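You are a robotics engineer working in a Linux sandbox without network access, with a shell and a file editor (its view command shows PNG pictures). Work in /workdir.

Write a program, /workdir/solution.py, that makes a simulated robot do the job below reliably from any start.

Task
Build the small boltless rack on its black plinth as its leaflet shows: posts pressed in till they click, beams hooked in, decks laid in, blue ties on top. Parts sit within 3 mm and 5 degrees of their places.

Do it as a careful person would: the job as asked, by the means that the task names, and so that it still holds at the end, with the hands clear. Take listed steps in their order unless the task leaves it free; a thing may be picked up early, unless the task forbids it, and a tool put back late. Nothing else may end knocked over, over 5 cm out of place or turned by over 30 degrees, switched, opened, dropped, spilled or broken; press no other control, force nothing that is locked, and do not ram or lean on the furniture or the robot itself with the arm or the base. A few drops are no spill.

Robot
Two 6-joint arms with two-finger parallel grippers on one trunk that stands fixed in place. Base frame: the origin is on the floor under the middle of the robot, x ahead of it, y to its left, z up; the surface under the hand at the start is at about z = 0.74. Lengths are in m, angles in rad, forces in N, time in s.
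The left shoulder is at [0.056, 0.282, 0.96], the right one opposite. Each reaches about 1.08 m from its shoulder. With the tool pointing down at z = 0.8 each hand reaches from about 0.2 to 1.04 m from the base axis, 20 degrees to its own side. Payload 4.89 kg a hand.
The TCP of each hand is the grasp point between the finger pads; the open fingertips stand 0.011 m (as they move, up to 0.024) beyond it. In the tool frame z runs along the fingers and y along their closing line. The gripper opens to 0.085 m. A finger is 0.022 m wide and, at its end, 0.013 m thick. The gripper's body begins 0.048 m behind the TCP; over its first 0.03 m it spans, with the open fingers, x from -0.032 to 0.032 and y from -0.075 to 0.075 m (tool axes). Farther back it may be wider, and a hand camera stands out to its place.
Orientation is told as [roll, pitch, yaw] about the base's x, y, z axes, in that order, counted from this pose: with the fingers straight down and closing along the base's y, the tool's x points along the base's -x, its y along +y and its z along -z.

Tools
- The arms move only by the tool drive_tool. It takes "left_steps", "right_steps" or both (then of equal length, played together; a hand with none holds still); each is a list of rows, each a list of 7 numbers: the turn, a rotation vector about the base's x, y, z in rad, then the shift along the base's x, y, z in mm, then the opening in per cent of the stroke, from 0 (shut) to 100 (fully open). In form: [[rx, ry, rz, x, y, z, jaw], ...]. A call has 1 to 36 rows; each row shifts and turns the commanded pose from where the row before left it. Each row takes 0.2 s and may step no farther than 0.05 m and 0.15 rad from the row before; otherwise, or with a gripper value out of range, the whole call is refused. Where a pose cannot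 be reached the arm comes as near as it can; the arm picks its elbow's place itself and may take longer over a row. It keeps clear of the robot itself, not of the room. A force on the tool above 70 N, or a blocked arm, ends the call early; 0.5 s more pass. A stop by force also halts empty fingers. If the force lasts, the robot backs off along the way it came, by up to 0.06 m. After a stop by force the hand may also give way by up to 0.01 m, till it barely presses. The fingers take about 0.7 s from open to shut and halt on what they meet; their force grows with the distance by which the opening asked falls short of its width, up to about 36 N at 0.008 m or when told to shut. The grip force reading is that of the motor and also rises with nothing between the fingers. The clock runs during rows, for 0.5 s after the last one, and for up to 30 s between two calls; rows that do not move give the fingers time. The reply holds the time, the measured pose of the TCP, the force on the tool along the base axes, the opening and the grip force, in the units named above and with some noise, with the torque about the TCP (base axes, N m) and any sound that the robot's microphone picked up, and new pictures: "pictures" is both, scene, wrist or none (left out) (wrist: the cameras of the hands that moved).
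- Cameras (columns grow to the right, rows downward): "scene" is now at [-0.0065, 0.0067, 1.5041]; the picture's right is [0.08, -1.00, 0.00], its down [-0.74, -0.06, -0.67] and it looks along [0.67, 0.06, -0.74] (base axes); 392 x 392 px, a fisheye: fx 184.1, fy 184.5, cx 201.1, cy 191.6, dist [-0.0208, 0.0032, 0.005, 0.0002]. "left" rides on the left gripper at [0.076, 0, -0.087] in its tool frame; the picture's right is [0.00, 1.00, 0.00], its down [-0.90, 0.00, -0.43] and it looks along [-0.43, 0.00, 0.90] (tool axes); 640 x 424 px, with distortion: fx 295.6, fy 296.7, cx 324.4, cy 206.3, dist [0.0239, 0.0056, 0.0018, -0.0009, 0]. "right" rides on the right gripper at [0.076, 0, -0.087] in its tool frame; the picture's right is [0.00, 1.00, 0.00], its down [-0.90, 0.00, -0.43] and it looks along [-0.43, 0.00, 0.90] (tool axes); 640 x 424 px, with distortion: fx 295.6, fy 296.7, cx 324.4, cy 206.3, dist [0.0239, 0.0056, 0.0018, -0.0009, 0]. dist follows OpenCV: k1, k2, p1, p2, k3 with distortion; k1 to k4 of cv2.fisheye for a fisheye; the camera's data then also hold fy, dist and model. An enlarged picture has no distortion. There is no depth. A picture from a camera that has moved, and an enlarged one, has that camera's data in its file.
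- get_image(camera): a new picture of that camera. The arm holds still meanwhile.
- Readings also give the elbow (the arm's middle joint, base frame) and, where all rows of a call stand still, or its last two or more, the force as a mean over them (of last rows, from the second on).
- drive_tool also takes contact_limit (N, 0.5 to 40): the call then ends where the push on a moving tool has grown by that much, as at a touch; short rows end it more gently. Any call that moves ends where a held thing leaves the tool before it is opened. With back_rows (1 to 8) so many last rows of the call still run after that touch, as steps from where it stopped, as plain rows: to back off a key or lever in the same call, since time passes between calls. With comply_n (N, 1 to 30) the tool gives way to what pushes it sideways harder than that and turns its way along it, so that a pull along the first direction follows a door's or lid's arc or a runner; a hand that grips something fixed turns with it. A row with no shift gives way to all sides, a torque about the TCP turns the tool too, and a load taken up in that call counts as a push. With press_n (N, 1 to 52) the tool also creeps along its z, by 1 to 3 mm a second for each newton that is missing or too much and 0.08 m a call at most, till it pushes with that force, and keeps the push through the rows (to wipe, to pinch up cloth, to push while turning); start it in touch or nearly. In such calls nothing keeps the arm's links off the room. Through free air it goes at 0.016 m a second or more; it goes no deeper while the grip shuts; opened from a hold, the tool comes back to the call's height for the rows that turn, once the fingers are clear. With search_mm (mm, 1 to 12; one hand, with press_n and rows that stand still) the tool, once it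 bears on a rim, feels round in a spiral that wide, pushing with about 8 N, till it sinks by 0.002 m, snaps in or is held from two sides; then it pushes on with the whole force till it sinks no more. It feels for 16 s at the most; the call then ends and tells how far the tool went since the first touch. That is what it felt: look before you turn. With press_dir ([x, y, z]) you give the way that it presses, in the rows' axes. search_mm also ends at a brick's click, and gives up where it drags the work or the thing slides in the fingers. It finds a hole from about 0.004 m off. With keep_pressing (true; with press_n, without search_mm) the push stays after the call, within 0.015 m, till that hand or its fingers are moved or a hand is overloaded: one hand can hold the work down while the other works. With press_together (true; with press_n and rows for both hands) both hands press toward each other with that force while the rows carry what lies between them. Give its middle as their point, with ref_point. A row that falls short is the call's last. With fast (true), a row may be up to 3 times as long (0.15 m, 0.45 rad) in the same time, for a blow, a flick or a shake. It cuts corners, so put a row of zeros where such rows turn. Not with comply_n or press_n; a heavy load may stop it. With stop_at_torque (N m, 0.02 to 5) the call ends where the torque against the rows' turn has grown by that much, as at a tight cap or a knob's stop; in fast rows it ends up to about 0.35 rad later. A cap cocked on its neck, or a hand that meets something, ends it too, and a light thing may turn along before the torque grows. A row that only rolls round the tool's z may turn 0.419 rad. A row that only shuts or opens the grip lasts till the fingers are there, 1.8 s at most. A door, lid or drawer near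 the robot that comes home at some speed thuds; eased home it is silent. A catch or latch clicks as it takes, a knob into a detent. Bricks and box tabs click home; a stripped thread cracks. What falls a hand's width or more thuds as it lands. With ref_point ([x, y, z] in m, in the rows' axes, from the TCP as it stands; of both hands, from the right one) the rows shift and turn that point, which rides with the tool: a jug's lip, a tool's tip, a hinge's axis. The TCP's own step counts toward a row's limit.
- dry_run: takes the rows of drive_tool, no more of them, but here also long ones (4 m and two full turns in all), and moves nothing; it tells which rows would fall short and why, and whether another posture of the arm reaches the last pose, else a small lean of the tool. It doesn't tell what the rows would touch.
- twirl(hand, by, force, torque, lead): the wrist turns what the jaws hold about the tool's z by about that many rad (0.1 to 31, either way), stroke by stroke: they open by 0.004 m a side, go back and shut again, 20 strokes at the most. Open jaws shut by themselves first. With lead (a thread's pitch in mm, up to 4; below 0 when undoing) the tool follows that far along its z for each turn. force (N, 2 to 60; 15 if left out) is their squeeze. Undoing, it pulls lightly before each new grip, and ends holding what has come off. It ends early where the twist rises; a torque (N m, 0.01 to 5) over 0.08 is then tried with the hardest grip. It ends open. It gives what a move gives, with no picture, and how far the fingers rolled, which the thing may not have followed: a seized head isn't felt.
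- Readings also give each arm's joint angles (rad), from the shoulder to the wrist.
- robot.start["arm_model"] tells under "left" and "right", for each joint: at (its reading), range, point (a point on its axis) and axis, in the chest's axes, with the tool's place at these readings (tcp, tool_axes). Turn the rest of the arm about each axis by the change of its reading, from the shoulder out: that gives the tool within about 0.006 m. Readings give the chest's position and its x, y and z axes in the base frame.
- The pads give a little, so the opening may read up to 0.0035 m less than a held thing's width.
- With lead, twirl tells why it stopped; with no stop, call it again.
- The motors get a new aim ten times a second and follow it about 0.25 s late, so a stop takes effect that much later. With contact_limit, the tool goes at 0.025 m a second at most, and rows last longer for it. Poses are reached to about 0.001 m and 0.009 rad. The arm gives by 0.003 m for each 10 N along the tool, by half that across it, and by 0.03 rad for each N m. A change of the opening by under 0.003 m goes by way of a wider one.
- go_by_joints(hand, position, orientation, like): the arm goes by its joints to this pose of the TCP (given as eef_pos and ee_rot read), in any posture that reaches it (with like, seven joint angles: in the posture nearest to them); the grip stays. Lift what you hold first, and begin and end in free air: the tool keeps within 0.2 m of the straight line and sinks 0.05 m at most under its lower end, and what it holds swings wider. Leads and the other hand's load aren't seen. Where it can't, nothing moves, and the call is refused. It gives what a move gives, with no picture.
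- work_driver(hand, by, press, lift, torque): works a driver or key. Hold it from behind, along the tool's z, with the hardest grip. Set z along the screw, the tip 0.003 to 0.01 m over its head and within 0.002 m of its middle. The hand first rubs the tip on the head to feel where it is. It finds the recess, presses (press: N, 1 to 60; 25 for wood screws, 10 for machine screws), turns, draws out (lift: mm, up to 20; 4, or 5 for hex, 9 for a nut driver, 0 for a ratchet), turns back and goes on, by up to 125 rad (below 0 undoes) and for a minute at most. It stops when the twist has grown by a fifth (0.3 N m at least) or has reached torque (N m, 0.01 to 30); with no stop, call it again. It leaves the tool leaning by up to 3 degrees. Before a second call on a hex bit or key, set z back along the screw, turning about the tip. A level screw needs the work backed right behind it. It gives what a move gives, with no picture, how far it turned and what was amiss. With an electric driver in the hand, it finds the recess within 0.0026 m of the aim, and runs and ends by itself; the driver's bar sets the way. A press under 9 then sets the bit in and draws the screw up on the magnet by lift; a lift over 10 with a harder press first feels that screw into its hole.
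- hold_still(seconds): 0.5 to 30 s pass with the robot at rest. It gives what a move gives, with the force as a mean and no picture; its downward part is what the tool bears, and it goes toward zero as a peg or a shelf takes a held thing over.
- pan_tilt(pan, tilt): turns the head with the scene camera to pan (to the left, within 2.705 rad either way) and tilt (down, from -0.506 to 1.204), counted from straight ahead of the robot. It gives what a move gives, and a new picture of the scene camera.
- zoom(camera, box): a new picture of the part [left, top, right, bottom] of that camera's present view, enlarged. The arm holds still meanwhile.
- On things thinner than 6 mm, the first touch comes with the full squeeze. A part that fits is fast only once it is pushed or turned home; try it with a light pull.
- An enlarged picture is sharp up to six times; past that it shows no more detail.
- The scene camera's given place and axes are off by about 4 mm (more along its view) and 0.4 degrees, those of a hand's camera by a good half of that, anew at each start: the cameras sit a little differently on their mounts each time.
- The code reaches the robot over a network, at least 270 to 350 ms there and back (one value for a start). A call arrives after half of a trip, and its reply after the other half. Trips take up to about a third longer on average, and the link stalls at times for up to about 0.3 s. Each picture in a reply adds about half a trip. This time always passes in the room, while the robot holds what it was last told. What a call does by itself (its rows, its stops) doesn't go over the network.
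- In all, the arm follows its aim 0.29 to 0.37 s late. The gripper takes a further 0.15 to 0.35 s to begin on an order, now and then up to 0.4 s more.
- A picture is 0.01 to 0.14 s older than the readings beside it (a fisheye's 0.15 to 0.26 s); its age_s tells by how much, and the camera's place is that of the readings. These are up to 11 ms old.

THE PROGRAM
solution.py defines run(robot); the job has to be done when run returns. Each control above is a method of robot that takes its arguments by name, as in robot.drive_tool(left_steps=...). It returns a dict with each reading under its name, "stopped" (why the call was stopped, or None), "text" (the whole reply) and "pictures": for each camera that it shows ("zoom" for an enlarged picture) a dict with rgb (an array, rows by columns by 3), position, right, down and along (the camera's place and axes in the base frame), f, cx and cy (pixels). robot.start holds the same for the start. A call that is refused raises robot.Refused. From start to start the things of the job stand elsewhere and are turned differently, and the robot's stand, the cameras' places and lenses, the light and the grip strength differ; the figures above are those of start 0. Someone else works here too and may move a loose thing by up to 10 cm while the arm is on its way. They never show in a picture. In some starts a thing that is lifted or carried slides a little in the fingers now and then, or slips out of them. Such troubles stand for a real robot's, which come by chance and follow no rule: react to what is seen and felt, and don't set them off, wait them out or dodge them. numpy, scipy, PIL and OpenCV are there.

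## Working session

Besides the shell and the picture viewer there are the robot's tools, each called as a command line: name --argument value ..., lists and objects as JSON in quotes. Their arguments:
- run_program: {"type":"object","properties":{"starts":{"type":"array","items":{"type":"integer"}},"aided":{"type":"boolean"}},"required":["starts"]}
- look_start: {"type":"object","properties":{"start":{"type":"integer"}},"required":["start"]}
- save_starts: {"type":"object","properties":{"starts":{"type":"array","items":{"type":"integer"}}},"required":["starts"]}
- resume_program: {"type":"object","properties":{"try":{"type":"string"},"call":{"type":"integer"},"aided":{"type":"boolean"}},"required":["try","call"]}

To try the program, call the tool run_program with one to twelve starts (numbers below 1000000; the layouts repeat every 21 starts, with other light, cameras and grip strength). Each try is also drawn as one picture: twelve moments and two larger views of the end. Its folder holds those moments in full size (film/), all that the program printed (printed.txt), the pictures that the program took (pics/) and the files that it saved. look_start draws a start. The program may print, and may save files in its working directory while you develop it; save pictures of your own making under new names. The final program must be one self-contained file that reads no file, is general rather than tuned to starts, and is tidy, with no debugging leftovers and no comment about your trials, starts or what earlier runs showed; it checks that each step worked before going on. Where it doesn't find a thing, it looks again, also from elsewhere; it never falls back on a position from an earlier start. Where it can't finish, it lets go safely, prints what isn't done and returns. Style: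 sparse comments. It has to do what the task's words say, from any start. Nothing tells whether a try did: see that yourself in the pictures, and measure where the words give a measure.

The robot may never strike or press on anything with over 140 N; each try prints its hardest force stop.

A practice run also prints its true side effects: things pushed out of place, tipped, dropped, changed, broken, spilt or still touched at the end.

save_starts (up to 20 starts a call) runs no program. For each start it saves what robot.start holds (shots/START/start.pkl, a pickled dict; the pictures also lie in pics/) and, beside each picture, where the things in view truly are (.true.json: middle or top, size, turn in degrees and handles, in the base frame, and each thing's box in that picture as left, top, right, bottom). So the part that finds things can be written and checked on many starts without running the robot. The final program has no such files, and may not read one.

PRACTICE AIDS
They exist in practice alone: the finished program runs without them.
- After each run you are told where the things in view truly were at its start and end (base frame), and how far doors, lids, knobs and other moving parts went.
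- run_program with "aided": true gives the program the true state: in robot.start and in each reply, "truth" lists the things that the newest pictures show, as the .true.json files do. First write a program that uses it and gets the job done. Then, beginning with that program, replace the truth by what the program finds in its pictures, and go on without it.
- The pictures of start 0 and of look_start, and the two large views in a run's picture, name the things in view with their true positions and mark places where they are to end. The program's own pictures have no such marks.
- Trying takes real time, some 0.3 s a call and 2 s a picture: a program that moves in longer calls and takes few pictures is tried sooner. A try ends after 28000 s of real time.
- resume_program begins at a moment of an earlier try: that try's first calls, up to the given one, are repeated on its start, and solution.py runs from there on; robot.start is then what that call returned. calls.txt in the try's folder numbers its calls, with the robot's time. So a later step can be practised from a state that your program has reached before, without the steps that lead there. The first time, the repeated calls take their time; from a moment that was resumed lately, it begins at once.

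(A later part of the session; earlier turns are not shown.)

```bash
cd /workdir; f(){ cut -c1-175 $1; }; f runs/020_start22/log.txt | sed -n '/lower far beam/,$p' | grep -v "^    call.*heard: snap$" | head -150
```

```text
147 329 transfer lower far beam right cost 3.0 from [620.3 -284.5 741.1|0.0 -0.0 91.8] grasp [-2.3 0.0 33.3|179.3 -0.0 15.7] twist 0 lean 8 tool [963.6 -184.5 870.2|13.8 2.2 -
  152 349 prelook [0.5 -0.2 -0.1|-0.0 0.0 0.1] 0.73 v17
  161 368 measure [-1.6 -0.7 -0.7|-1.1 0.0 -0.0] [0.4 0.5 -0.0|-0.0 -0.0 -0.0] 0.79 0.52 v18
  167 376 measure [-0.2 -0.3 -0.2|-0.9 -0.1 0.0] [0.0 -0.1 0.0|-0.0 -0.0 0.0] 0.79 0.50 v19
  170 383 nudge [-2.7 39.6 117.1|-0.4 12.3 -175.9] F [ 0.6  0.2 -0.5] T [ 0.02  0.01 -0.03] w 10.1 load [-2.5 39.3 117.8|-0.4 12.3 -175.6] 
  171 385 nudge [1.0 39.6 117.1|-0.4 12.3 -175.9] F [-0.3 -0.1 -0.9] T [-0.01 -0.01  0.01] w 10.1 load [-0.4 40.1 117.4|-0.4 12.3 -175.6] 
  172 388 nudge [1.2 53.1 115.1|0.0 -12.6 179.6] F [-0.1 -0.7  0.3] T [ 0.02 -0.03  0.03] w 10.1 load [0.7 52.6 115.7|0.2 12.5 -179.4] 
  175 389 measure [-0.3 -0.6 -0.6|-0.8 -0.2 -0.1] [-0.1 0.0 -0.0|-0.0 -0.0 0.0] 0.79 0.50 v20
  176 393 nudge [1.2 53.1 115.1|0.0 -12.6 179.6] F [ 0.6 -3.5 -0.9] T [-0.08  0.   -0.06] w 10.1 load [1.1 52.3 114.9|-0.1 -13.1 179.5] 
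  177 394 nudge [-3.8 53.1 115.1|0.0 -12.6 179.6] F [ 0.3 -1.7 -1.3] T [-0.02  0.    0.  ] w 10.1 load [1.1 52.4 114.6|-0.3 13.1 -179.5] stopped in row 4 
  178 396 nudge [6.2 53.1 115.1|0.0 -12.6 179.6] F [0.  0.8 0.7] T [ 0.   -0.01  0.  ] w 10.1 load [2.2 52.9 115.7|-0.3 12.3 -179.6] stopped in row 5 
  180 400 press 4 6.10 F [ 0.8  0.4 -1.1] T [-0.05 -0.04 -0.02] w 10.1 load [1.2 53.7 103.2|-0.2 -12.8 179.5] stopped in row 8 
  181 402 press 7 0.40 F [1.9 0.7 0.2] T [0.   0.03 0.02] w 10.1 load [1.4 54.3 97.5|0.1 -13.5 179.4] stopped in row 7 
  184 403 measure [2.1 0.0 0.1|-0.6 0.2 0.0] [-0.2 -0.2 -0.0|-0.0 -0.0 0.0] 0.79 0.49 v21
  184 403 height 0.83
  190 423 press 5 -0.11 F [-1.3 -0.6  1. ] T [0.02 0.   0.04] w 0.0 load  stopped in row 14
  191 425 press 10 -0.21 F [-2.7 -2.8  8.2] T [-0.02  0.09 -0.01] w 0.0 load  
  192 426 press 16 -0.21 F [-2.9 -2.1 13.5] T [-0.05  0.13  0.02] w 0.0 load  
  193 428 press 24 -0.21 F [-3.4 -2.3 18.5] T [-0.06  0.16  0.02] w 0.0 load  
  197 432 placed False  v22
  197 432 misfit lower far beam [-0.6 0.3 -0.2|0.3 0.0 -0.1] 0.74 377.00
197 432 transfer lower near beam right cost 0.3 from [752.7 -357.7 740.9|0.0 0.0 174.4] grasp [-2.3 0.0 33.3|179.3 -0.0 15.7] twist 0 lean 0 tool [863.7 -193.6 870.4|7.4 8.1 -
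  202 450 prelook [-0.5 -0.9 0.8|-0.0 0.0 0.1] 0.81 v23
  211 468 measure [0.4 -0.4 -0.9|-0.3 0.2 -0.1] [0.2 0.5 -0.0|-0.0 -0.0 -0.0] 0.77 0.54 v24
  218 477 measure [0.1 -0.4 -0.1|-0.2 0.0 0.1] [-0.0 0.1 -0.0|-0.0 -0.0 0.0] 0.77 0.54 v25
  223 487 nudge [-2.7 -65.5 117.0|-0.0 -0.0 -176.3] F [ 0.1  0.3 -0.7] T [0.03 0.   0.02] w 9.9 load [-2.9 -65.4 117.8|-0.1 -0.3 -176.0] 
  224 490 nudge [1.0 -65.5 117.0|-0.0 -0.0 -176.3] F [ 0.4  2.4 -0.6] T [ 0.07  0.01 -0.01] w 9.9 load [0.5 -66.9 118.5|-0.2 -0.3 -176.0] 
  225 492 nudge [1.2 -52.0 115.0|0.0 0.0 180.0] F [-0.1  0.1 -1.7] T [0.02 0.01 0.03] w 9.9 load [0.2 -52.2 116.1|-0.1 -0.1 -180.0] 
  228 493 measure [-0.6 0.4 -0.1|-0.2 0.2 -0.1] [0.2 -0.2 -0.0|-0.0 -0.0 0.0] 0.75 0.56 v26
  229 497 nudge [0.8 -52.0 115.0|0.0 0.0 180.0] F [-1.   0.4 -0.7] T [-0.04  0.02  0.01] w 9.9 load [0.1 -51.4 115.8|-0.2 0.0 180.0] 
  230 498 nudge [-4.2 -52.0 115.0|0.0 0.0 180.0] F [ 0.4 -0.3  0.2] T [-0.03  0.01 -0.03] w 9.9 load [0.2 -52.3 116.2|-0.2 -0.1 179.9] stopped in row 3 
  231 500 nudge [5.8 -52.0 115.0|0.0 0.0 180.0] F [ 0.4  0.1 -1.3] T [-0.03  0.    0.03] w 9.9 load [1.1 -53.6 115.3|-0.2 -0.1 180.0] stopped in row 4 
  233 504 press 4 -0.10 F [0.2 0.4 1.3] T [-0.22 -0.02 -0.13] w 9.9 load [0.1 -51.7 96.9|0.1 0.1 -179.7] 
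  234 506 press 7 -0.10 F [-1.   1.2  5.6] T [-0.17 -0.04 -0.12] w 9.9 load [0.2 -51.6 96.9|-0.0 0.2 -179.8] 
  235 507 press 11 -0.20 F [-1.7  0.2  9.5] T [-0.13 -0.02 -0.11] w 9.9 load [0.1 -51.4 96.8|-0.2 0.4 -179.8] 
  236 509 press 16 -0.20 F [-3.2 -2.8 14.8] T [-0.14  0.03 -0.07] w 9.9 load [0.0 -51.4 96.8|-0.2 0.4 -179.8] 
  239 510 measure [0.6 0.0 0.3|-0.0 0.4 -0.3] [-0.1 0.1 -0.0|-0.0 -0.0 -0.0] 0.80 0.54 v27
  239 510 height 0.56
  247 534 press 5 -0.62 F [ 0.5 -0.8  0.3] T [0.02 0.   0.04] w 0.0 load  stopped in row 14
  248 536 press 10 -0.62 F [0.  0.3 0.9] T [ 0.01 -0.03  0.04] w 0.0 load  stopped in row 4 
  249 538 press 16 -0.62 F [-0.1 -0.6  0.8] T [-0.02 -0.01  0.  ] w 0.0 load  stopped in row 6 
  250 541 press 24 -0.72 F [-4.5 -3.6 23.1] T [-0.05  0.17  0.03] w 0.0 load  
  254 545 placed False  v28
  254 545 misfit lower near beam [-0.5 1.1 -0.8|-0.2 -0.1 -0.1] 0.81 410.40
254 545 transfer lower deck right cost 0.2 from [748.5 -473.5 741.1|0.0 -0.0 180.0] grasp [0.0 2.3 39.2|122.0 122.0 -10.7] twist 0 lean 0 tool [913.8 -186.9 895.2|0.5 -10.0 5.
  259 558 prelook [-0.2 -0.6 0.7|-0.0 -0.0 -0.1] 0.53 v29
  267 576 measure [0.1 1.0 -0.2|0.3 0.1 0.0] [-0.4 -0.5 0.0|-0.0 0.0 -0.1] 0.55 0.52 v30
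  272 583 measure [0.1 -0.0 0.3|-0.1 0.0 0.1] [-0.0 0.1 0.0|-0.0 0.0 0.0] 0.64 0.53 v31
  278 593 measure [-0.3 -0.1 -0.1|0.0 -0.0 0.0] [0.5 0.3 0.0|-0.0 0.0 -0.0] 0.68 0.53 v32
  280 599 press 4 -0.35 F [-0.5  0.3 -1.5] T [0.02 0.01 0.  ] w 3.9 load [0.4 0.0 115.6|0.0 -0.2 -179.8] stopped in row 10
  281 601 press 7 -0.45 F [-0.6 -0.8  4.4] T [-0.01  0.13  0.03] w 3.9 load [0.5 0.1 115.5|0.2 -0.2 -179.8] 
  284 602 measure [0.4 0.1 0.3|0.1 -0.0 -0.0] [-0.2 -0.1 0.0|-0.0 -0.0 0.0] 0.70 0.51 v33
  284 602 height 0.18
  289 611 placed False  v34
  289 611 misfit lower deck [0.2 0.1 -0.1|-0.2 -0.1 0.1] 0.67 626.60
289 611 transfer upper far beam right cost 4.2 from [727.6 -184.8 748.9|0.0 0.0 -89.8] grasp [6.3 0.0 31.9|-0.0 -152.0 -0.0] twist 0 lean 8 tool [964.9 -188.6 938.8|26.8 16.8 
  294 626 prelook [-0.5 0.4 0.7|-0.0 -0.0 0.0] 0.66 v35
  303 645 measure [0.1 0.4 -0.6|0.7 -0.2 -0.1] [0.3 0.1 -0.0|-0.0 -0.0 -0.1] 0.80 0.49 v36
  311 655 measure [-0.1 0.4 0.1|0.2 0.2 -0.0] [0.1 0.4 -0.0|-0.0 -0.0 -0.0] 0.79 0.50 v37
  313 661 nudge [-2.7 39.6 187.1|8.0 0.3 3.7] F [ 0.1 -0.5 -1.6] T [-0.03 -0.05  0.  ] w 10.0 load [-2.5 39.4 187.2|7.9 0.4 3.8] 
  314 664 nudge [1.0 39.6 187.1|8.0 0.3 3.7] F [ 0.   0.1 -1.6] T [-0.03  0.   -0.01] w 10.0 load [0.7 39.8 187.5|7.9 0.4 3.8] 
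  315 666 nudge [1.2 53.1 185.1|8.0 0.0 -0.0] F [-0.2  1.8 -0.7] T [-0.01  0.02 -0.02] w 10.0 load [1.1 53.1 184.6|7.7 0.1 0.3] 
  318 667 measure [-0.4 -0.5 0.6|0.1 -0.1 -0.2] [0.1 -0.2 -0.0|-0.0 -0.0 -0.0] 0.79 0.51 v38
  319 671 nudge [0.4 53.1 185.1|8.0 0.0 -0.0] F [-0.1  0.1 -0.1] T [-0.02  0.    0.01] w 10.0 load [0.3 52.6 185.2|8.1 0.0 0.1] 
  320 673 nudge [-4.6 53.1 185.1|8.0 0.0 -0.0] F [ 0.3 -0.4 -0.5] T [-0.02  0.04 -0.01] w 10.0 load [-1.2 53.0 185.5|8.1 0.0 0.1] stopped in row 5 
  321 675 nudge [5.4 53.1 185.1|8.0 0.0 -0.0] F [ 0.   1.1 -0.9] T [0.03 0.   0.03] w 10.0 load [0.0 53.2 185.8|8.0 0.1 0.3] stopped in row 6 
  326 683 press 4 10.65 F [-0.9  0.3 -0.7] T [ 0.07  0.06 -0.09] w 10.0 load [0.1 53.0 177.7|8.2 -0.1 -0.1] stopped in row 7 
  327 684 press 7 10.45 F [-0.7  0.6 -1.1] T [-0.03  0.01  0.07] w 10.0 load [-0.0 53.0 177.5|8.2 -0.1 0.2] stopped in row 4 
  330 686 measure [-0.8 1.1 -0.8|0.6 -0.7 0.3] [0.1 0.3 -0.0|-0.0 -0.0 -0.0] 0.78 0.51 v39
  330 686 height 10.85
  332 691 nudge [-2.1 53.1 185.1|8.0 0.0 -0.0] F [-0.7 -2.8 -1. ] T [-0.07 -0.02  0.  ] w 10.0 load [-2.3 54.7 185.1|7.9 -0.1 -0.6] 
  333 693 nudge [-7.1 53.1 185.1|8.0 0.0 -0.0] F [ 0.6 -1.7 -0.7] T [-0.03  0.03  0.02] w 10.0 load [-2.4 54.7 185.1|7.9 0.0 -0.5] stopped in row 6 
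  334 695 nudge [2.9 53.1 185.1|8.0 0.0 -0.0] F [ 0.   0.4 -0.3] T [-0.02  0.03  0.04] w 10.0 load [-1.1 53.0 184.3|7.9 0.1 -0.1] stopped in row 7 
  336 699 press 4 8.53 F [ 0.3 -0.3 -1. ] T [ 0.05  0.03 -0.07] w 10.0 load [-1.3 53.9 175.7|8.2 0.1 -0.2] stopped in row 8 
  337 702 press 7 0.03 F [ 0.5 -0.3  0. ] T [ 0.02  0.05 -0.01] w 10.0 load [-1.2 53.6 167.1|7.9 -0.0 0.1] stopped in row 8 
  340 703 measure [0.2 0.1 0.5|0.5 -0.2 -0.1] [-0.1 -0.1 -0.0|-0.0 -0.0 0.0] 0.81 0.50 v40
  340 703 height 0.92
  348 727 press 5 0.27 F [-1.8  0.3  3.7] T [-0.02  0.02 -0.05] w 0.0 load  
  349 728 press 10 0.27 F [-0.8 -0.6  7.4] T [ 0.02  0.01 -0.03] w 0.0 load  
  350 730 press 16 0.17 F [-1.3 -1.5 13.6] T [-0.04 -0.03  0.04] w 0.0 load  
  351 731 press 24 0.17 F [-2.7 -3.  16.1] T [-0.07  0.01  0.02] w 0.0 load  
  355 735 placed False  v41
  355 735 misfit upper far beam [-0.6 -0.1 -0.1|-0.1 0.1 -0.1] 0.76 392.60
355 735 transfer upper near beam right cost 0.3 from [764.6 -184.6 748.7|-0.0 -0.0 90.2] grasp [0.0 0.0 33.5|180.0 -0.0 0.0] twist 0 lean 0 tool [863.8 -191.7 940.6|-0.0 0.0 -
  360 749 prelook [0.2 -0.5 0.5|-0.0 0.0 0.0] 0.70 v42
  371 767 measure [-0.4 -0.2 -0.8|-0.0 -0.2 0.3] [0.1 0.4 -0.0|-0.0 0.0 -0.1] 0.76 0.52 v43
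  378 776 measure [-0.2 -0.4 0.3|0.2 -0.1 -0.0] [0.1 0.1 -0.0|-0.0 0.0 0.1] 0.75 0.52 v44
  381 784 nudge [-2.7 -65.5 187.0|0.0 -0.0 -176.3] F [ 0.5 -0.3 -1.4] T [ 0.02 -0.01  0.02] w 10.1 load [-2.6 -64.9 187.3|-0.1 0.5 -176.4] 
  382 786 nudge [1.0 -65.5 187.0|0.0 -0.0 -176.3] F [-0.5  0.1 -0.7] T [0.03 0.   0.  ] w 10.1 load [-0.5 -65.6 187.1|-0.1 0.5 -176.4] 
  383 788 nudge [1.2 -52.0 185.0|0.0 0.0 180.0] F [ 0.1  0.1 -0.6] T [-0.01 -0.02  0.03] w 10.1 load [0.6 -60.6 185.8|0.3 0.3 -178.3] stopped in row 6 
  384 792 nudge [1.8 -65.5 187.0|0.0 -0.0 -176.3] F [-0.3  2.7 -0.5] T [0.09 0.   0.06] w 10.1 load [0.8 -66.0 187.1|-0.2 -0.5 -176.6] 
  385 795 nudge [2.0 -52.0 185.0|0.0 0.0 180.0] F [-0.8  0.9  0.4] T [-0.01  0.   -0.01] w 10.1 load [0.9 -53.2 185.5|0.2 0.5 179.7] 
  388 796 measure [0.5 0.3 0.0|0.1 -0.0 -0.1] [0.1 0.1 -0.0|-0.0 0.0 0.1] 0.73 0.53 v45
  389 800 nudge [0.1 -52.0 185.0|0.0 0.0 180.0] F [-0.6  1.4 -0.8] T [ 0.   -0.02 -0.01] w 10.1 load [0.1 -53.4 185.7|0.2 0.7 179.7] 
  390 801 nudge [-4.9 -52.0 185.0|0.0 0.0 180.0] F [ 0.3 -0.9 -0.8] T [-0.04  0.01  0.03] w 10.1 load [-0.8 -52.2 184.4|0.0 0.7 179.7] stopped in row 5 
  391 803 nudge [5.1 -52.0 185.0|0.0 0.0 180.0] F [ 0.2  1.3 -0.4] T [-0.03 -0.02  0.03] w 10.1 load [0.1 -52.2 184.8|0.1 -0.1 179.7] stopped in row 5 
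  396 812 press 4 0.27 F [-0.5  1.  -0.2] T [-0.06  0.06  0.11] w 10.1 load [0.1 -51.6 167.3|-0.1 -0.1 179.8] stopped in row 11
  397 813 press 7 0.27 F [0.3 0.  0.1] T [-0.04  0.02  0.06] w 10.1 load [0.0 -51.6 167.3|-0.1 -0.1 179.8] stopped in row 4 
  398 815 press 11 0.27 F [-0.1  0.   1.7] T [-0.1   0.03  0.06] w 10.1 load [-0.2 -51.6 167.3|-0.1 -0.1 179.8] stopped in row 5 
  399 818 press 16 0.17 F [-1.6  0.3 15.3] T [-0.05  0.12  0.09] w 10.1 load [-0.2 -51.5 167.2|-0.1 -0.4 179.8] 
  402 819 measure [-5.0 0.2 -0.3|0.2 -0.0 0.0] [0.1 -0.1 0.0|-0.0 0.0 -0.0] 0.79 0.53 v46
  402 819 height -0.10
  407 839 press 5 -0.68 F [-1.3  0.6  0.3] T [0.04 0.02 0.01] w 0.0 load  stopped in row 14
  408 840 press 10 -0.68 F [-0.4  0.1  0.2] T [-0.04  0.01  0.02] w 0.0 load  stopped in row 4 
  409 843 press 16 -0.68 F [-0.6 -0.1  3.3] T [-0.02  0.01 -0.03] w 0.0 load  stopped in row 6 
  410 845 press 24 -0.68 F [-3.3 -3.1 23.6] T [-0.07  0.14  0.  ] w 0.0 load  
  414 849 placed False  v47
  414 849 misfit upper near beam [-0.9 0.7 -0.3|-0.0 0.0 -0.1] 0.78 412.40
414 849 transfer upper deck right cost 0.0 from [932.5 -449.1 741.1|0.0 0.0 88.4] grasp [0.0 2.3 39.2|122.0 122.0 -10.7] twist 0 lean 0 tool [913.7 -186.9 965.4|0.5 -10.0 5.3]
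  419 861 prelook [0.3 -0.7 0.2|-0.0 0.0 0.1] 0.59 v48
  428 880 measure [0.2 0.7 -0.1|0.7 -0.1 0.1] [-0.2 -0.1 0.0|-0.0 0.0 -0.0] 0.55 0.50 v49
  434 889 measure [-0.1 -0.1 0.0|-0.2 -0.0 0.0] [0.2 0.0 0.0|-0.0 0.0 0.0] 0.58 0.51 v50
  436 896 press 4 -0.05 F [-0.9 -0.8 -2. ] T [ 0.    0.02 -0.01] w 4.0 load [-0.6 1.0 186.0|-0.1 0.0 180.0] stopped in row 10
  437 898 press 7 -0.15 F [ 0.8 -0.8 -1.3] T [-0.01  0.03  0.02] w 4.0 load [0.3 0.2 185.9|-0.1 0.0 180.0] stopped in row 4 
  440 899 measure [0.0 0.0 -0.2|0.2 -0.0 -0.1] [0.1 -0.1 0.1|-0.0 0.0 0.0] 0.57 0.52 v51
  440 899 height -0.31
  445 908 placed False  v52
  445 908 misfit upper deck [0.1 0.1 -0.4|-0.3 -0.1 -0.0] 0.60 665.40
445 908 transfer left tie right cost 0.8 from [681.3 82.1 740.2|-0.0 -0.0 3.7] grasp [0.0 5.9 32.2|116.4 116.4 -20.5] twist 0 lean 0 tool [899.7 -77.8 981.4|0.9 -20.0 5.3]
  450 923 prelook [0.7 0.7 -1.0|-0.0 0.0 0.3] 0.66 v53
  458 941 measure [0.3 1.4 1.5|-0.0 -0.7 -0.1] [-0.1 0.2 0.0|-0.0 0.0 -0.0] 0.75 0.52 v54
  466 952 measure [-0.1 -0.0 0.1|0.0 0.1 0.1] [-0.1 0.2 0.0|-0.0 0.0 0.0] 0.76 0.50 v55
  469 958 press 4 8.85 F [-0.9  0.8 -0.1] T [ 0.02  0.01 -0.04] w 21.8 load [-109.8 -0.2 217.8|0.4 0.4 179.9] stopped in row 7 
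  470 961 press 7 0.55 F [-0.2  0.4  0.7] T [ 0.03  0.02 -0.04] w 21.8 load [-110.5 0.0 209.6|0.2 0.2 -179.9] stopped in row 8 
  471 963 press 11 0.35 F [-0.5  0.6 10. ] T [ 0.08 -0.08  0.02] w 21.8 load [-110.5 0.1 209.4|-0.4 0.4 -179.8] 
  472 965 press 16 0.35 F [-0.9  1.4 13. ] T [ 0.12 -0.01 -0.05] w 21.8 load [-110.5 0.2 209.4|-0.4 0.4 -179.8] 
  475 966 measure [-0.2 -0.0 0.1|0.4 -0.5 0.0] [0.4 0.0 0.0|-0.0 0.0 0.0] 0.76 0.51 v56
  475 966 height 0.70
  480 981 press 5 0.59 F [-0.2  0.  -0.9] T [-0.01  0.01  0.  ] w 0.1 load  stopped in row 14
  481 983 press 10 0.59 F [ 0.2 -0.1  1. ] T [-0.01 -0.05 -0.02] w 0.1 load  stopped in row 5 
  482 986 press 16 0.59 F [ 2.3 -2.  14. ] T [-0.09  0.01  0.03] w 0.1 load  
  483 987 press 24 0.49 F [ 0.5 -1.7 20.9] T [-0.09  0.1   0.02] w 0.1 load  
  487 992 placed False  v57
  487 992 misfit left tie [-0.5 -0.2 0.6|-0.2 0.7 -0.0] 0.76 343.20
487 992 transfer right tie right cost 0.5 from [771.5 23.4 740.1|0.0 0.0 167.5] grasp [0.0 3.0 33.0|122.0 122.0 -10.7] twist 0 lean 0 tool [923.2 -296.6 982.4|0.5 -10.0 5.3]
  492 1004 prelook [-0.2 -0.9 0.9|-0.0 -0.0 0.2] 0.66 v58
  501 1025 measure [0.2 -0.7 -1.1|0.0 -1.0 -0.2] [-0.2 -0.4 -0.0|-0.0 0.0 -0.1] 0.70 0.52 v59
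  509 1035 measure [0.7 0.2 0.6|0.1 -0.8 0.2] [0.0 -0.1 0.0|-0.0 0.0 0.0] 0.73 0.52 v60
  514 1045 press 4 9.23 F [-0.2 -0.3 -1.5] T [-0.02  0.02 -0.03] w 22.2 load [109.2 -1.1 218.2|0.4 0.3 180.0] stopped in row 6 
  515 1047 press 7 0.83 F [-4.3  2.6 -0.3] T [ 0.07  0.05 -0.06] w 22.2 load [109.1 -0.3 209.8|0.4 0.2 179.7] stopped in row 7 
  516 1049 press 11 0.73 F [-0.2  1.1  0.8] T [ 0.04 -0.07 -0.07] w 22.2 load [109.0 -0.4 209.7|0.1 -0.5 179.8] stopped in row 5 
  517 1051 press 16 0.63 F [-3.8  0.3  2.3] T [ 0.05 -0.04  0.02] w 22.2 load [108.9 -0.2 209.6|0.3 -0.5 179.8] stopped in row 6 
  520 1052 measure [-0.5 -0.1 -0.2|0.4 -0.2 0.1] [0.1 0.1 0.0|-0.0 0.0 0.1] 0.73 0.53 v61
  520 1052 height 0.78
  528 1072 press 5 0.30 F [-0.3  0.3  0.9] T [ 0.02  0.03 -0.01] w 0.0 load  stopped in row 14
  529 1074 press 10 0.40 F [-0.1  0.4  2. ] T [ 0.02 -0.02 -0.03] w 0.0 load  stopped in row 5 
  530 1076 press 16 0.20 F [-0.7 -1.9 14.1] T [-0.01  0.09  0.  ] w 0.0 load  
  531 1078 press 24 0.20 F [-0.6 -0.8 20.2] T [0.04 0.11 0.04] w 0.0 load  
  535 1082 placed False  v62
  535 1082 misfit right tie [-0.8 -0.4 0.4|-0.1 0.7 -0.1] 0.72 348.20
```

```bash
cd /workdir; ls; ls src dev runs; wc -l src/*; cat dev/mk.sh; cat dev/log.py
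```

```text
dev
pics
runs
shots
solution.py
src
start0
dev:
aid.py
arm0.py
ba.py
ba2.py
base.py
c1.py
d1.py
d2.py
d3.py
e1.py
e2.py
e3.py
f1.py
f2.py
f3.py
f4.py
lay.py
log.py
m.png
m2.png
meas.py
mk.sh
mont.py
ov.py
p1.py
p2.py
p3.py
showlog.py
t1.py
t2.py
t3.py
t4.py
t5.py
t6.py
t7.py
tools.py

runs:
002_start1
004_start0
005_start0
006_start0
007_start0
008_start0
009_start0
010_start3
010_start8
011_start21
011_start24
012_start21
013_start22
013_start23
013_start25
013_start26
013_start27
013_start28
013_start29
013_start30
013_start31
013_start32
014_start33
014_start34
014_start35
014_start36
014_start37
014_start38
014_start39
014_start40
014_start41
015_start21
015_start22
015_start24
015_start29
016_start21
016_start22
016_start24
016_start29
017_start24
018_start22
019_start22
020_start21
020_start22
020_start24
020_start29

src:
10_geom.py
20_shapes.py
30_vision.py
40_body.py
50_grasps.py
60_robot.py
70_find.py
75_moves.py
78_plan.py
80_job.py
   82 src/10_geom.py
   98 src/20_shapes.py
  241 src/30_vision.py
  187 src/40_body.py
  132 src/50_grasps.py
  142 src/60_robot.py
  207 src/70_find.py
   96 src/75_moves.py
  159 src/78_plan.py
  380 src/80_job.py
 1724 total
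#!/bin/bash
# usage: mk.sh [dev files]  -> solution.py
cd /workdir; cat src/*.py "$@" > solution.py; python3 -m pyflakes solution.py 2>/dev/null; python3 -c "compile(open('solution.py').read(),'s','exec')"; wc -l solution.py


import pickle, time, sys, traceback
np.set_printoptions(precision=2, suppress=True, linewidth=200)
def pp(T): return '[%s|%s]' % (' '.join('%.1f' % v for v in T[:3, 3] * 1000), ' '.join('%.1f' % v for v in np.degrees(turn_of(T[:3, :3]))))
LOG = []; TEXT = open('log.txt', 'w')
def say(*a):
    print(*a, file=TEXT, flush=True)
def pack(v, rig):
    who = 'scene' if v.camera is rig.head else [a.name for a in rig.arms if a.camera is v.camera][0]
    return dict(who=who, rgb=v.rgb.astype(np.uint8), given=v.given, focal=v.focal, centre=v.centre, lens=v.lens, fisheye=v.fisheye, balls=v.balls,
                screens=[(s.boxes, T) for s, T in v.screens], err=v.camera.error.copy(), expected=v.camera.expected.copy(), tone=v.camera.table_tone)
def note(self, tag, *args, views=None, arm=None, transfer=None):
    rig = self.rig
    out = [pp(a) if np.shape(a) == (4, 4) else '%.2f' % a if isinstance(a, float) else str(a) for a in args]
    if transfer:
        t = transfer; G = t.grasp
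        out += [t.slot.name if t.slot else 'DETOUR ' + t.part.kind, t.arm.name, 'cost %.1f' % t.cost, 'from', pp(t.part.pose), 'grasp', pp(G), 'twist %.0f' % (np.degrees(gap(t.way_out.poses[0], t.part.pose)[1]) if t.way_out else 0),
                'lean %.0f' % np.degrees(np.arccos(min(1, t.way_in.poses[0][2, 2]))), 'tool', pp(t.way_in.poses[0] @ G @ pose(rotation=TOOL_DOWN))]
    if arm:
        out += ['F', arm.force, 'T', arm.reading('torque'), 'w %.1f' % (arm.width * 1000), 'load', pp(inverse(self.rack.pose) @ arm.load.pose) if arm.load else '', (rig.reply["stopped"] or "")[:17]]
    if views:
        LOG.append(dict(tag=tag, n=len(LOG), views=[pack(v, rig) for v in views], rack=(self.rack.pose, [s.name for s in self.built]), loose=[(p.kind, p.pose) for p in self.loose],
                        arms=[(a.tool, a.width, a.load and self.loose.index(a.load)) for a in rig.arms]))
        pickle.dump(LOG[-1], open('v%03d.pkl' % (len(LOG) - 1), 'wb')); LOG[-1] = None
        out.append('v%d' % (len(LOG) - 1))
    say('%s%d %.0f' % ('' if transfer else '  ', CALLS[0], rig.reply['time_s']), tag, *out)
Builder.note = note
CALLS = [0]
_call = Rig.call
def call(self, tool, **a):
    CALLS[0] += 1
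    r = _call(self, tool, **a)
    heard = [l for l in r['text'].split('\n') if l and not l.startswith(('time_s', 'left_', 'right_', 'chest', 'head pan', 'left joints', 'right joints', 'stopped in', 'hardest', 'stops so')) and tool == 'drive_tool']
    if r.get('time_s', 0) > 1900: raise SystemExit('too long')
    st = r.get("stopped") or ""
    if heard or st and "as much as was asked" not in st: say("    call", CALLS[0], tool, st, *[h[:150] for h in heard])
    return r
Rig.call = call
_init = Trouble.__init__
def tinit(self, *a):
    _init(self, *a); say('TROUBLE', CALLS[0], *a)
Trouble.__init__ = tinit
```

```bash
cd /workdir; cat src/80_job.py
```

```text
# ---------------------------------------------------------------- the job

LOOKOUTS = {'left': [((-0.26, -0.22, 0.46), (-0.24, -0.04, 0.04)), ((-0.42, 0.0, 0.42), (-0.22, 0.03, 0.05)),
                     ((-0.06, -0.10, 0.44), (-0.25, 0.0, 0.05))],
            'right': [((0.10, -0.24, 0.46), (0.08, -0.08, 0.0)), ((0.33, -0.06, 0.42), (0.10, -0.06, 0.0))]}
HEAD_TILES = [((-0.42, -0.28, 0), (-0.05, 0.15, 0.1)), ((-0.2, -0.25, 0), (0.2, 0.1, 0.1)), ((0.0, -0.3, 0), (0.4, 0.12, 0))]
TABLE_MIDDLE = np.array([0.82, 0, TABLE_Z])
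DEEP_ENOUGH = {'post': 10 * MM, 'beam': 8 * MM, 'deck': 3.5 * MM, 'tie': 6 * MM}
ASIDES = [(0, 0), (0, 0), (0, 1.2), (0, -1.2), (1.2, 0), (-1.2, 0), (0, 2.2), (0, -2.2)]


def stray(kind, A, B):
    """How far apart any point of a part is between two poses."""
    return np.linalg.norm(apply(A, SHAPES[kind].points) - apply(B, SHAPES[kind].points), axis=1).max()


class Builder(Planner):
    @property
    def free_arms(self):
        return [arm for arm in self.rig.arms if not arm.load]

    def set_built(self, slots):
        self.built = slots
        boxes = [SHAPES['plinth'].boxes] + [SHAPES[s.kind].boxes + np.r_[np.tile(s.pose[:3, 3], 2), 0, 0] for s in slots]
        self.rack.shape = Shape(np.concatenate(boxes), 3.5, np.concatenate(boxes)[:, 7])

    def watch(self, arm, points):
        """Pictures of these points from the hand, the head and the other hand."""
        views = [arm.look(), self.rig.zoom(points), self.rig.zoom(points, self.rig.other(arm))]
        return [v for v in views if v]

    # -------------------------------------------------------- surveying

    def look_round(self, wander):
        """Pictures of the whole work surface; with wander, from places a little off the usual ones."""
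        views = [self.rig.zoom(apply(self.rack.pose, corners(*tile))) for tile in HEAD_TILES]
        for arm in self.free_arms:
            for eye, target in LOOKOUTS[arm.name]:
                eye, target = np.array([eye, target]) + wander * self.rng.uniform(-1, 1, (2, 3)) * [1, 1, 0.2]
                views.append(self.look_from(arm, *apply(self.rack.pose, np.array([eye, target]))))
            self.park(arm)
            views.append(arm.look())
        return [v for v in views if v]

    def first_look(self):
        """Finds the plinth and learns how the cameras sit and how they see colour."""
        rig = self.rig
        for arm in rig.arms:
            self.park(arm)
        rig.turn_head(TABLE_MIDDLE + 0.04 * Z)
        rough = [rig.zoom(TABLE_MIDDLE + corners((-0.25, -0.35, 0), (0.25, 0.3, 0)))]
        for views in (rough, [arm.look() for arm in rig.arms]):
            for view in views:
                view.camera.table_tone = table_tone([view], TABLE_MIDDLE)
            self.rack = self.rack or find_plinth(views, self.rng)
        if self.rack is None:
            raise Trouble('the plinth is not to be seen')
        views = self.look_round(0)
        for camera in rig.cameras:
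            camera.table_tone = table_tone([v for v in views if v.camera is camera], self.rack.pose[:3, 3])
        by_head, by_hands = (find_plinth([v for v in views if (v.camera is rig.head) == head], self.rng) for head in (True, False))
        if by_head and by_hands:
            seen, true = (unit(apply(inverse(rig.scene.pose), p.middle)) for p in (by_head, by_hands))
            rig.head.error = rig.head.error + np.r_[np.cross(seen, true), 0, 0, 0]
        self.rack = by_hands or self.rack
        fit([self.rack], views, (8, 6, 4, 3, 2, 2), on_table, cameras=rig.cameras)
        return views

    def locate_rack(self, views):
        fit([self.rack], views, (8, 5, 3, 2), on_table, self.loose)
        if edge_support(self.rack, views, self.loose)[0] < 0.3:
            found = find_plinth(views, self.rng)
            if found is None:
                raise Trouble('the plinth is not to be seen')
            self.rack.pose = found.pose
            fit([self.rack], views, (8, 6, 4, 3, 2), on_table)

    def survey(self, wander=0.0):
        """Takes stock of the rack and of all the parts that are not built in."""
        self.unseen, first = True, not self.rig.head.settled
        for arm in self.free_arms:
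            self.park(arm)
        views = self.first_look() if first else self.look_round(wander)
        self.locate_rack(views)
        self.set_built([slot for slot in self.built if self.misfit(slot, views) < 2.5 * MM])
        held = [arm.load for arm in self.rig.arms if arm.load]
        lying, known = [p for p in self.loose if p not in held], [self.rack, *self.loose]
        for part in lying:
            fit([part], views, (4, 3, 2), resting, known)
        self.loose = held + [p for p in lying if merit(p, views, known) > 0.5 or edge_support(p, views, known)[1] < 60]
        wanted = Counter(s.kind for s in SLOTS if s not in self.built) - Counter(p.kind for p in self.loose)
        self.votes = Votes(views, self.rack.pose @ pose((-0.54, -0.42, 2 * MM)), (1.06, 0.78, 0.24), [(BACKDROP, self.rack.pose)])
        self.loose += find_parts(views, self.votes, [self.rack, *self.loose], wanted, self.rng)
        fit([self.rack, *self.loose[len(held):]], views, (4, 3, 2, 2), resting, held, self.rig.cameras)
        if first:
            for camera in self.rig.cameras:
                camera.settle()
        self.unseen = False
        self.note('survey', dict(wanted), dict(Counter(p.kind for p in self.loose)), len(self.built), views=views)

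    def misfit(self, slot, views):
        """How far the views show a part from its place in the rack."""
        rest = copy.copy(self)
        rest.rack = copy.copy(self.rack)
        rest.set_built([s for s in self.built if s is not slot])
        place = self.rack.pose @ slot.pose
        others = [rest.rack, *self.loose]
        part = best_fit(slot.kind, [place, shifted(place, 5 * MM * Z)], views, (4, 3, 2, 1.5), snug, others)
        support, count = edge_support(part, views, others)
        self.note('misfit', slot.name, inverse(place) @ part.pose, support, count)
        return stray(slot.kind, part.pose, place) if support > 0.2 or count < 30 else np.inf

    # -------------------------------------------------------- picking up

    def approach(self, transfer):
        """Brings the open hand before the part and looks closely; gives the grip, or None if the plan no longer fits."""
        arm, part, before = transfer.arm, transfer.part, transfer.part.pose
        grip = transfer.way_out.poses[0] @ transfer.grasp
        self.park(self.rig.other(arm))
        loaded = Body(arm.side, transfer.width, (part.shape, inverse(transfer.grasp)))
        carry = PathFinder(loaded, shifted(grip, LIFT * Z), transfer.way_in.poses[-1] @ transfer.grasp,
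                           [s for s in self.solids(arm) if s[1] is not before], self.zones)
        if carry.path(self.rng) is None:
            self.shun(transfer)
            return None
        arm.set_jaws(transfer.width + transfer.way_out.jaw_room)
        self.travel(arm, backed_off(grip))
        views, known = self.watch(arm, apply(before, part.shape.points)), [self.rack, *self.loose]
        part.pose = pin_down(part, views, known, ((7, 5, 3), (5, 3, 2, 2))).pose
        support = edge_support(part, views, known)[0]
        self.note('prelook', inverse(before) @ part.pose, support, views=views)
        if support < 0.3:
            self.loose.remove(part)
            raise Trouble(f'the {part.kind} is not where it was')
        return part.pose @ inverse(before) @ grip if stray(part.kind, before, part.pose) < 5 * MM else None

    def take(self, transfer, grip):
        arm, part = transfer.arm, transfer.part
        self.glide(arm, backed_off(grip, 0.7))
        self.glide(arm, grip)
        arm.trim(0 * Z, 1.2 * MM)
        opening = arm.opening
        arm.set_jaws(0)
        if abs(arm.width - transfer.width) > 4 * MM or arm.width < 1.5 * MM:
            arm.set_jaws(opening)
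            raise Trouble(f'the fingers missed the {part.kind}')
        arm.load, arm.held, arm.trail = part, inverse(transfer.grasp), []
        stop = arm.slide(shifted(arm.aim, LIFT * Z), 6 * MM, contact_limit=15, still=1)
        self.check_load(arm)
        if stop:
            arm.slide(grip, 2 * MM, contact_limit=20)
            self.let_go(arm)
            raise Trouble(f'the {part.kind} does not come free')

    # -------------------------------------------------------- putting in

    def measure(self, arm):
        """Finds from pictures how the load sits in the fingers and where the rack is."""
        part, tool = arm.load, arm.tool
        points = apply(part.pose, part.shape.points)
        views = self.watch(arm, np.r_[points + 0.025 * (Y + Z), points - 0.025 * (Y + Z)])
        others = [p for p in self.loose if p is not part]
        before, rack = part.pose, self.rack.pose
        guesses = [before] + [shifted(before, s * 9 * MM * tool[:3, axis]) for s in SIGNS for axis in (0, 2)]
        guesses += [turned(before, s * 9 * DEG * tool[:3, 1], tool[:3, 3]) for s in SIGNS]
        part.pose = best_fit(part.kind, guesses, views, (9, 6, 4, 3), lambda p: pinched(p, tool), [self.rack, *others]).pose
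        fit([self.rack, part], views, (4, 3, 2, 1.5, 1.5), lambda p: pinched(p, tool) if p is part else on_table(p),
            others, [v.camera for v in views])
        supports = [edge_support(p, views, [self.rack, *self.loose])[0] for p in (part, self.rack)]
        self.note('measure', inverse(before) @ part.pose, inverse(rack) @ self.rack.pose, *supports, views=views)
        if min(supports) < 0.25:
            raise Trouble(f'the {part.kind} or the rack is not where it was')
        arm.held = inverse(tool) @ part.pose

    def grip_at(self, arm, place):
        """The tool pose that holds the load at this place in the rack's frame."""
        return self.rack.pose @ place @ inverse(arm.held)

    def load_place(self, arm):
        return inverse(self.rack.pose) @ arm.tool @ arm.held

    def line_up(self, arm, place):
        self.glide(arm, self.grip_at(arm, place))
        arm.trim(arm.held[:3, 3])

    def nudge(self, arm, place, step, limit):
        """Moves the load toward this place till it touches something; tells whether it did."""
        stop = arm.slide(self.grip_at(arm, place), step, contact_limit=limit, still=1)
        self.note('nudge', place, arm=arm)
        self.check_load(arm)
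        return bool(stop)

    def thread(self, arm, outside, inside):
        """Takes a beam in between the posts: its right end first, then, with that on its post, the left end."""
        askew = turned(outside, Z * (inside[1, 3] - outside[1, 3] - 7 * MM) / 0.2, outside[:3, 3] - 0.1 * X)
        offset = -2.5 * MM
        self.line_up(arm, shifted(outside, offset * X))
        while self.nudge(arm, shifted(askew, offset * X), 2 * MM, 3.5) and offset > -6 * MM:
            offset -= 2 * MM
            self.nudge(arm, shifted(outside, offset * X), 3 * MM, 8)
        for offset in np.arange(1.2, 5.5, 0.8) * MM:
            if self.nudge(arm, shifted(askew, offset * X), 0.6 * MM, 3):
                offset = self.load_place(arm)[0, 3] - askew[0, 3] + 0.5 * MM
            if not self.nudge(arm, shifted(inside, offset * X), 2 * MM, 5) or self.load_place(arm)[1, 3] > inside[1, 3] - 5 * MM:
                return
        raise Trouble('the beam does not go between the posts')

    def between_posts(self, arm, place):
        """The place, shifted along the beam to midway between the touches on the two posts."""
        place, touches = shifted(place, (self.load_place(arm) - place)[0, 3] * X), []
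        self.nudge(arm, place, 2 * MM, 5)
        for side in SIGNS:
            self.nudge(arm, shifted(place, side * 5 * MM * X), 0.6 * MM, 2.5)
            touches.append((self.load_place(arm) - place)[0, 3])
        return shifted(place, np.mean(touches) * X)

    def press(self, arm, goal, limits):
        """Presses down toward the goal, harder in stages, till it clicks or is held up well short; tells if it clicked."""
        heard = len(self.rig.heard)
        for limit in limits:
            arm.slide(shifted(goal, -(1 + 0.5 * limit) * MM * Z), 2 * MM, contact_limit=limit, still=1)
            self.note('press', limit, (arm.tool - goal)[2, 3] * 1000, arm=arm)
            self.check_load(arm)
            if 'leant on' in self.rig.heard[heard:]:
                raise Trouble(f'the {arm.name} arm touched something')
            if 'snap' in self.rig.heard[heard:]:
                return True
            if limit > limits[0] and (arm.tool - goal)[2, 3] > 7 * MM:
                break
        return False

    def insert(self, arm, seat, hover):
        """Lowers the load into its seat, a little aside if it meets a rim; tells whether it clicked."""
        kind = arm.load.kind
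        corners_of_seat = apply(seat, arm.load.shape.points)
        self.measure(arm)
        for aside in ASIDES:
            aside = np.r_[aside if kind in ('post', 'tie') else (0, sum(aside)), 0] * MM
            start = self.between_posts(arm, shifted(hover, aside)) if kind == 'beam' else shifted(hover, aside)
            self.line_up(arm, start)
            leaning = seat[2, 2] < 0.999
            clicked = self.press(arm, self.grip_at(arm, shifted(seat, (start - hover)[:3, 3])),
                                 (4, 7) if leaning or kind == 'deck' else (4, 7, 11, 16))
            if not clicked:
                self.measure(arm)
            height = (apply(self.load_place(arm), arm.load.shape.points) - corners_of_seat)[:, 2].max()
            self.note('height', height * 1000)
            if height < DEEP_ENOUGH[kind]:
                return clicked
            arm.slide(self.grip_at(arm, start), 3 * MM, contact_limit=10, still=1)
        raise Trouble(f'the {kind} does not go in')

    def push_home(self, slot):
        """Pushes on top of a part with the shut fingers; tells whether it clicked."""
        ways = pushers(SHAPES[slot.kind].high[:, 2].max() * Z)
        place = self.rack.pose @ slot.pose
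        solids = self.rack_solids([s for s in self.built if s is not slot]) + [p.solid for p in self.loose]
        costs = [rate(arm.side, ways, Way([place, shifted(place, 22 * MM * Z)], 0, 0), solids, self.zones) +
                 0.3 * (gap(arm.aim, place)[0] > 0.25) for arm in self.rig.arms]
        a, i = np.unravel_index(np.argmin(costs), np.shape(costs))
        arm, goal = self.rig.arms[a], place @ ways.poses[i]
        if not np.isfinite(costs[a][i]):
            raise Trouble(f'no way to push the {slot.name} home')
        self.park(self.rig.other(arm))
        arm.set_jaws(0)
        self.travel(arm, shifted(goal, 22 * MM * Z))
        arm.trim(0 * Z)
        clicked = self.press(arm, goal, (5, 10, 16, 24))
        self.withdraw(arm)
        return arm, clicked

    def build_in(self, transfer):
        arm, slot, heard = transfer.arm, transfer.slot, len(self.rig.heard)
        seat, hover, *outer = (inverse(self.rack.pose) @ T for T in transfer.way_in.poses)
        self.travel(arm, self.grip_at(arm, outer[-1]))
        for place, following in zip(outer[::-1], [*outer[-2::-1], hover]):
            self.measure(arm)
            if slot.kind == 'beam' and following is hover:
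                self.thread(arm, place, hover)
            else:
                self.line_up(arm, place)
                self.glide(arm, self.grip_at(arm, following))
        clicked = self.insert(arm, seat, hover)
        self.loose.remove(self.let_go(arm))
        self.set_built(self.built + [slot])
        if slot.kind != 'deck' and not clicked:
            arm, clicked = self.push_home(slot)
        views = self.watch(arm, apply(self.rack.pose @ slot.pose, SHAPES[slot.kind].points))
        fit([self.rack], views, (3, 2), on_table, self.loose)
        self.note('placed', clicked, self.rig.heard[heard:], views=views)
        if self.misfit(slot, views) > 2.5 * MM:
            raise Trouble(f'the {slot.name} does not sit right')

    def set_down(self, transfer):
        arm, (spot, above) = transfer.arm, transfer.way_in.poses
        self.travel(arm, above @ inverse(arm.held))
        with suppress(Trouble):
            self.measure(arm)
            self.glide(arm, above @ inverse(arm.held))
        if arm.load:
            arm.slide(shifted(spot, -8 * MM * Z) @ inverse(arm.held), 2 * MM, contact_limit=3)
            self.let_go(arm)

    def let_go(self, arm):
        part, arm.load = arm.load, None
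        arm.set_jaws(arm.width + JAW_ROOM)
        arm.trail = [backed_off(arm.aim)]
        self.withdraw(arm)
        return part

    def note(self, *args, **kwargs):
        pass

    # -------------------------------------------------------- the whole

    def deliver(self, transfer):
        if transfer.slot:
            self.build_in(transfer)
        else:
            self.set_down(transfer)

    def move_one(self, slots, tries_with_load):
        """Brings one part a step further."""
        for arm in self.rig.arms:
            if arm.load:
                self.park(self.rig.other(arm))
                transfer = self.onward(arm, hindmost(slots) if tries_with_load < 2 else [])
                self.note('onward', transfer=transfer)
                return self.deliver(transfer)
        transfer = self.next_transfer(slots)
        self.note('transfer', transfer=transfer)
        try:
            grip = self.approach(transfer)
            if grip is not None:
                self.take(transfer, grip)
                self.deliver(transfer)
        except Trouble:
            self.shun(transfer)
            raise

    def work(self):
        """Goes through the leaflet; after a setback, and at the end, it takes stock anew."""
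        setbacks, tries_with_load, fresh = 0, 0, False
        for _ in range(70):
            steps = [[s for s in step if s not in self.built] for step in STEPS]
            try:
                if not fresh:
                    for arm in self.rig.arms:
                        self.withdraw(arm)
                    self.survey(0.06 * bool(setbacks))
                    fresh = True
                elif any(steps):
                    self.move_one(next(step for step in steps if step), tries_with_load)
                    fresh = len(self.built) < len(SLOTS)
                else:
                    return
            except Trouble as trouble:
                print('Setback:', trouble)
                setbacks, fresh = setbacks + 1, False
                tries_with_load = tries_with_load + 1 if len(self.free_arms) < 2 else 0
                if setbacks > 4:
                    return

    def stand_clear(self):
        for arm in self.rig.arms:
            with suppress(Trouble):
                self.withdraw(arm)
                if arm.load:
                    self.set_down(self.onward(arm, []))
                self.park(arm)


def run(robot):
    builder = Builder(robot)
    builder.work()
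    builder.stand_clear()
    missing = [slot.name for slot in SLOTS if slot not in builder.built]
    print('Not done: ' + ', '.join(missing) if missing else 'The rack is built.')
```

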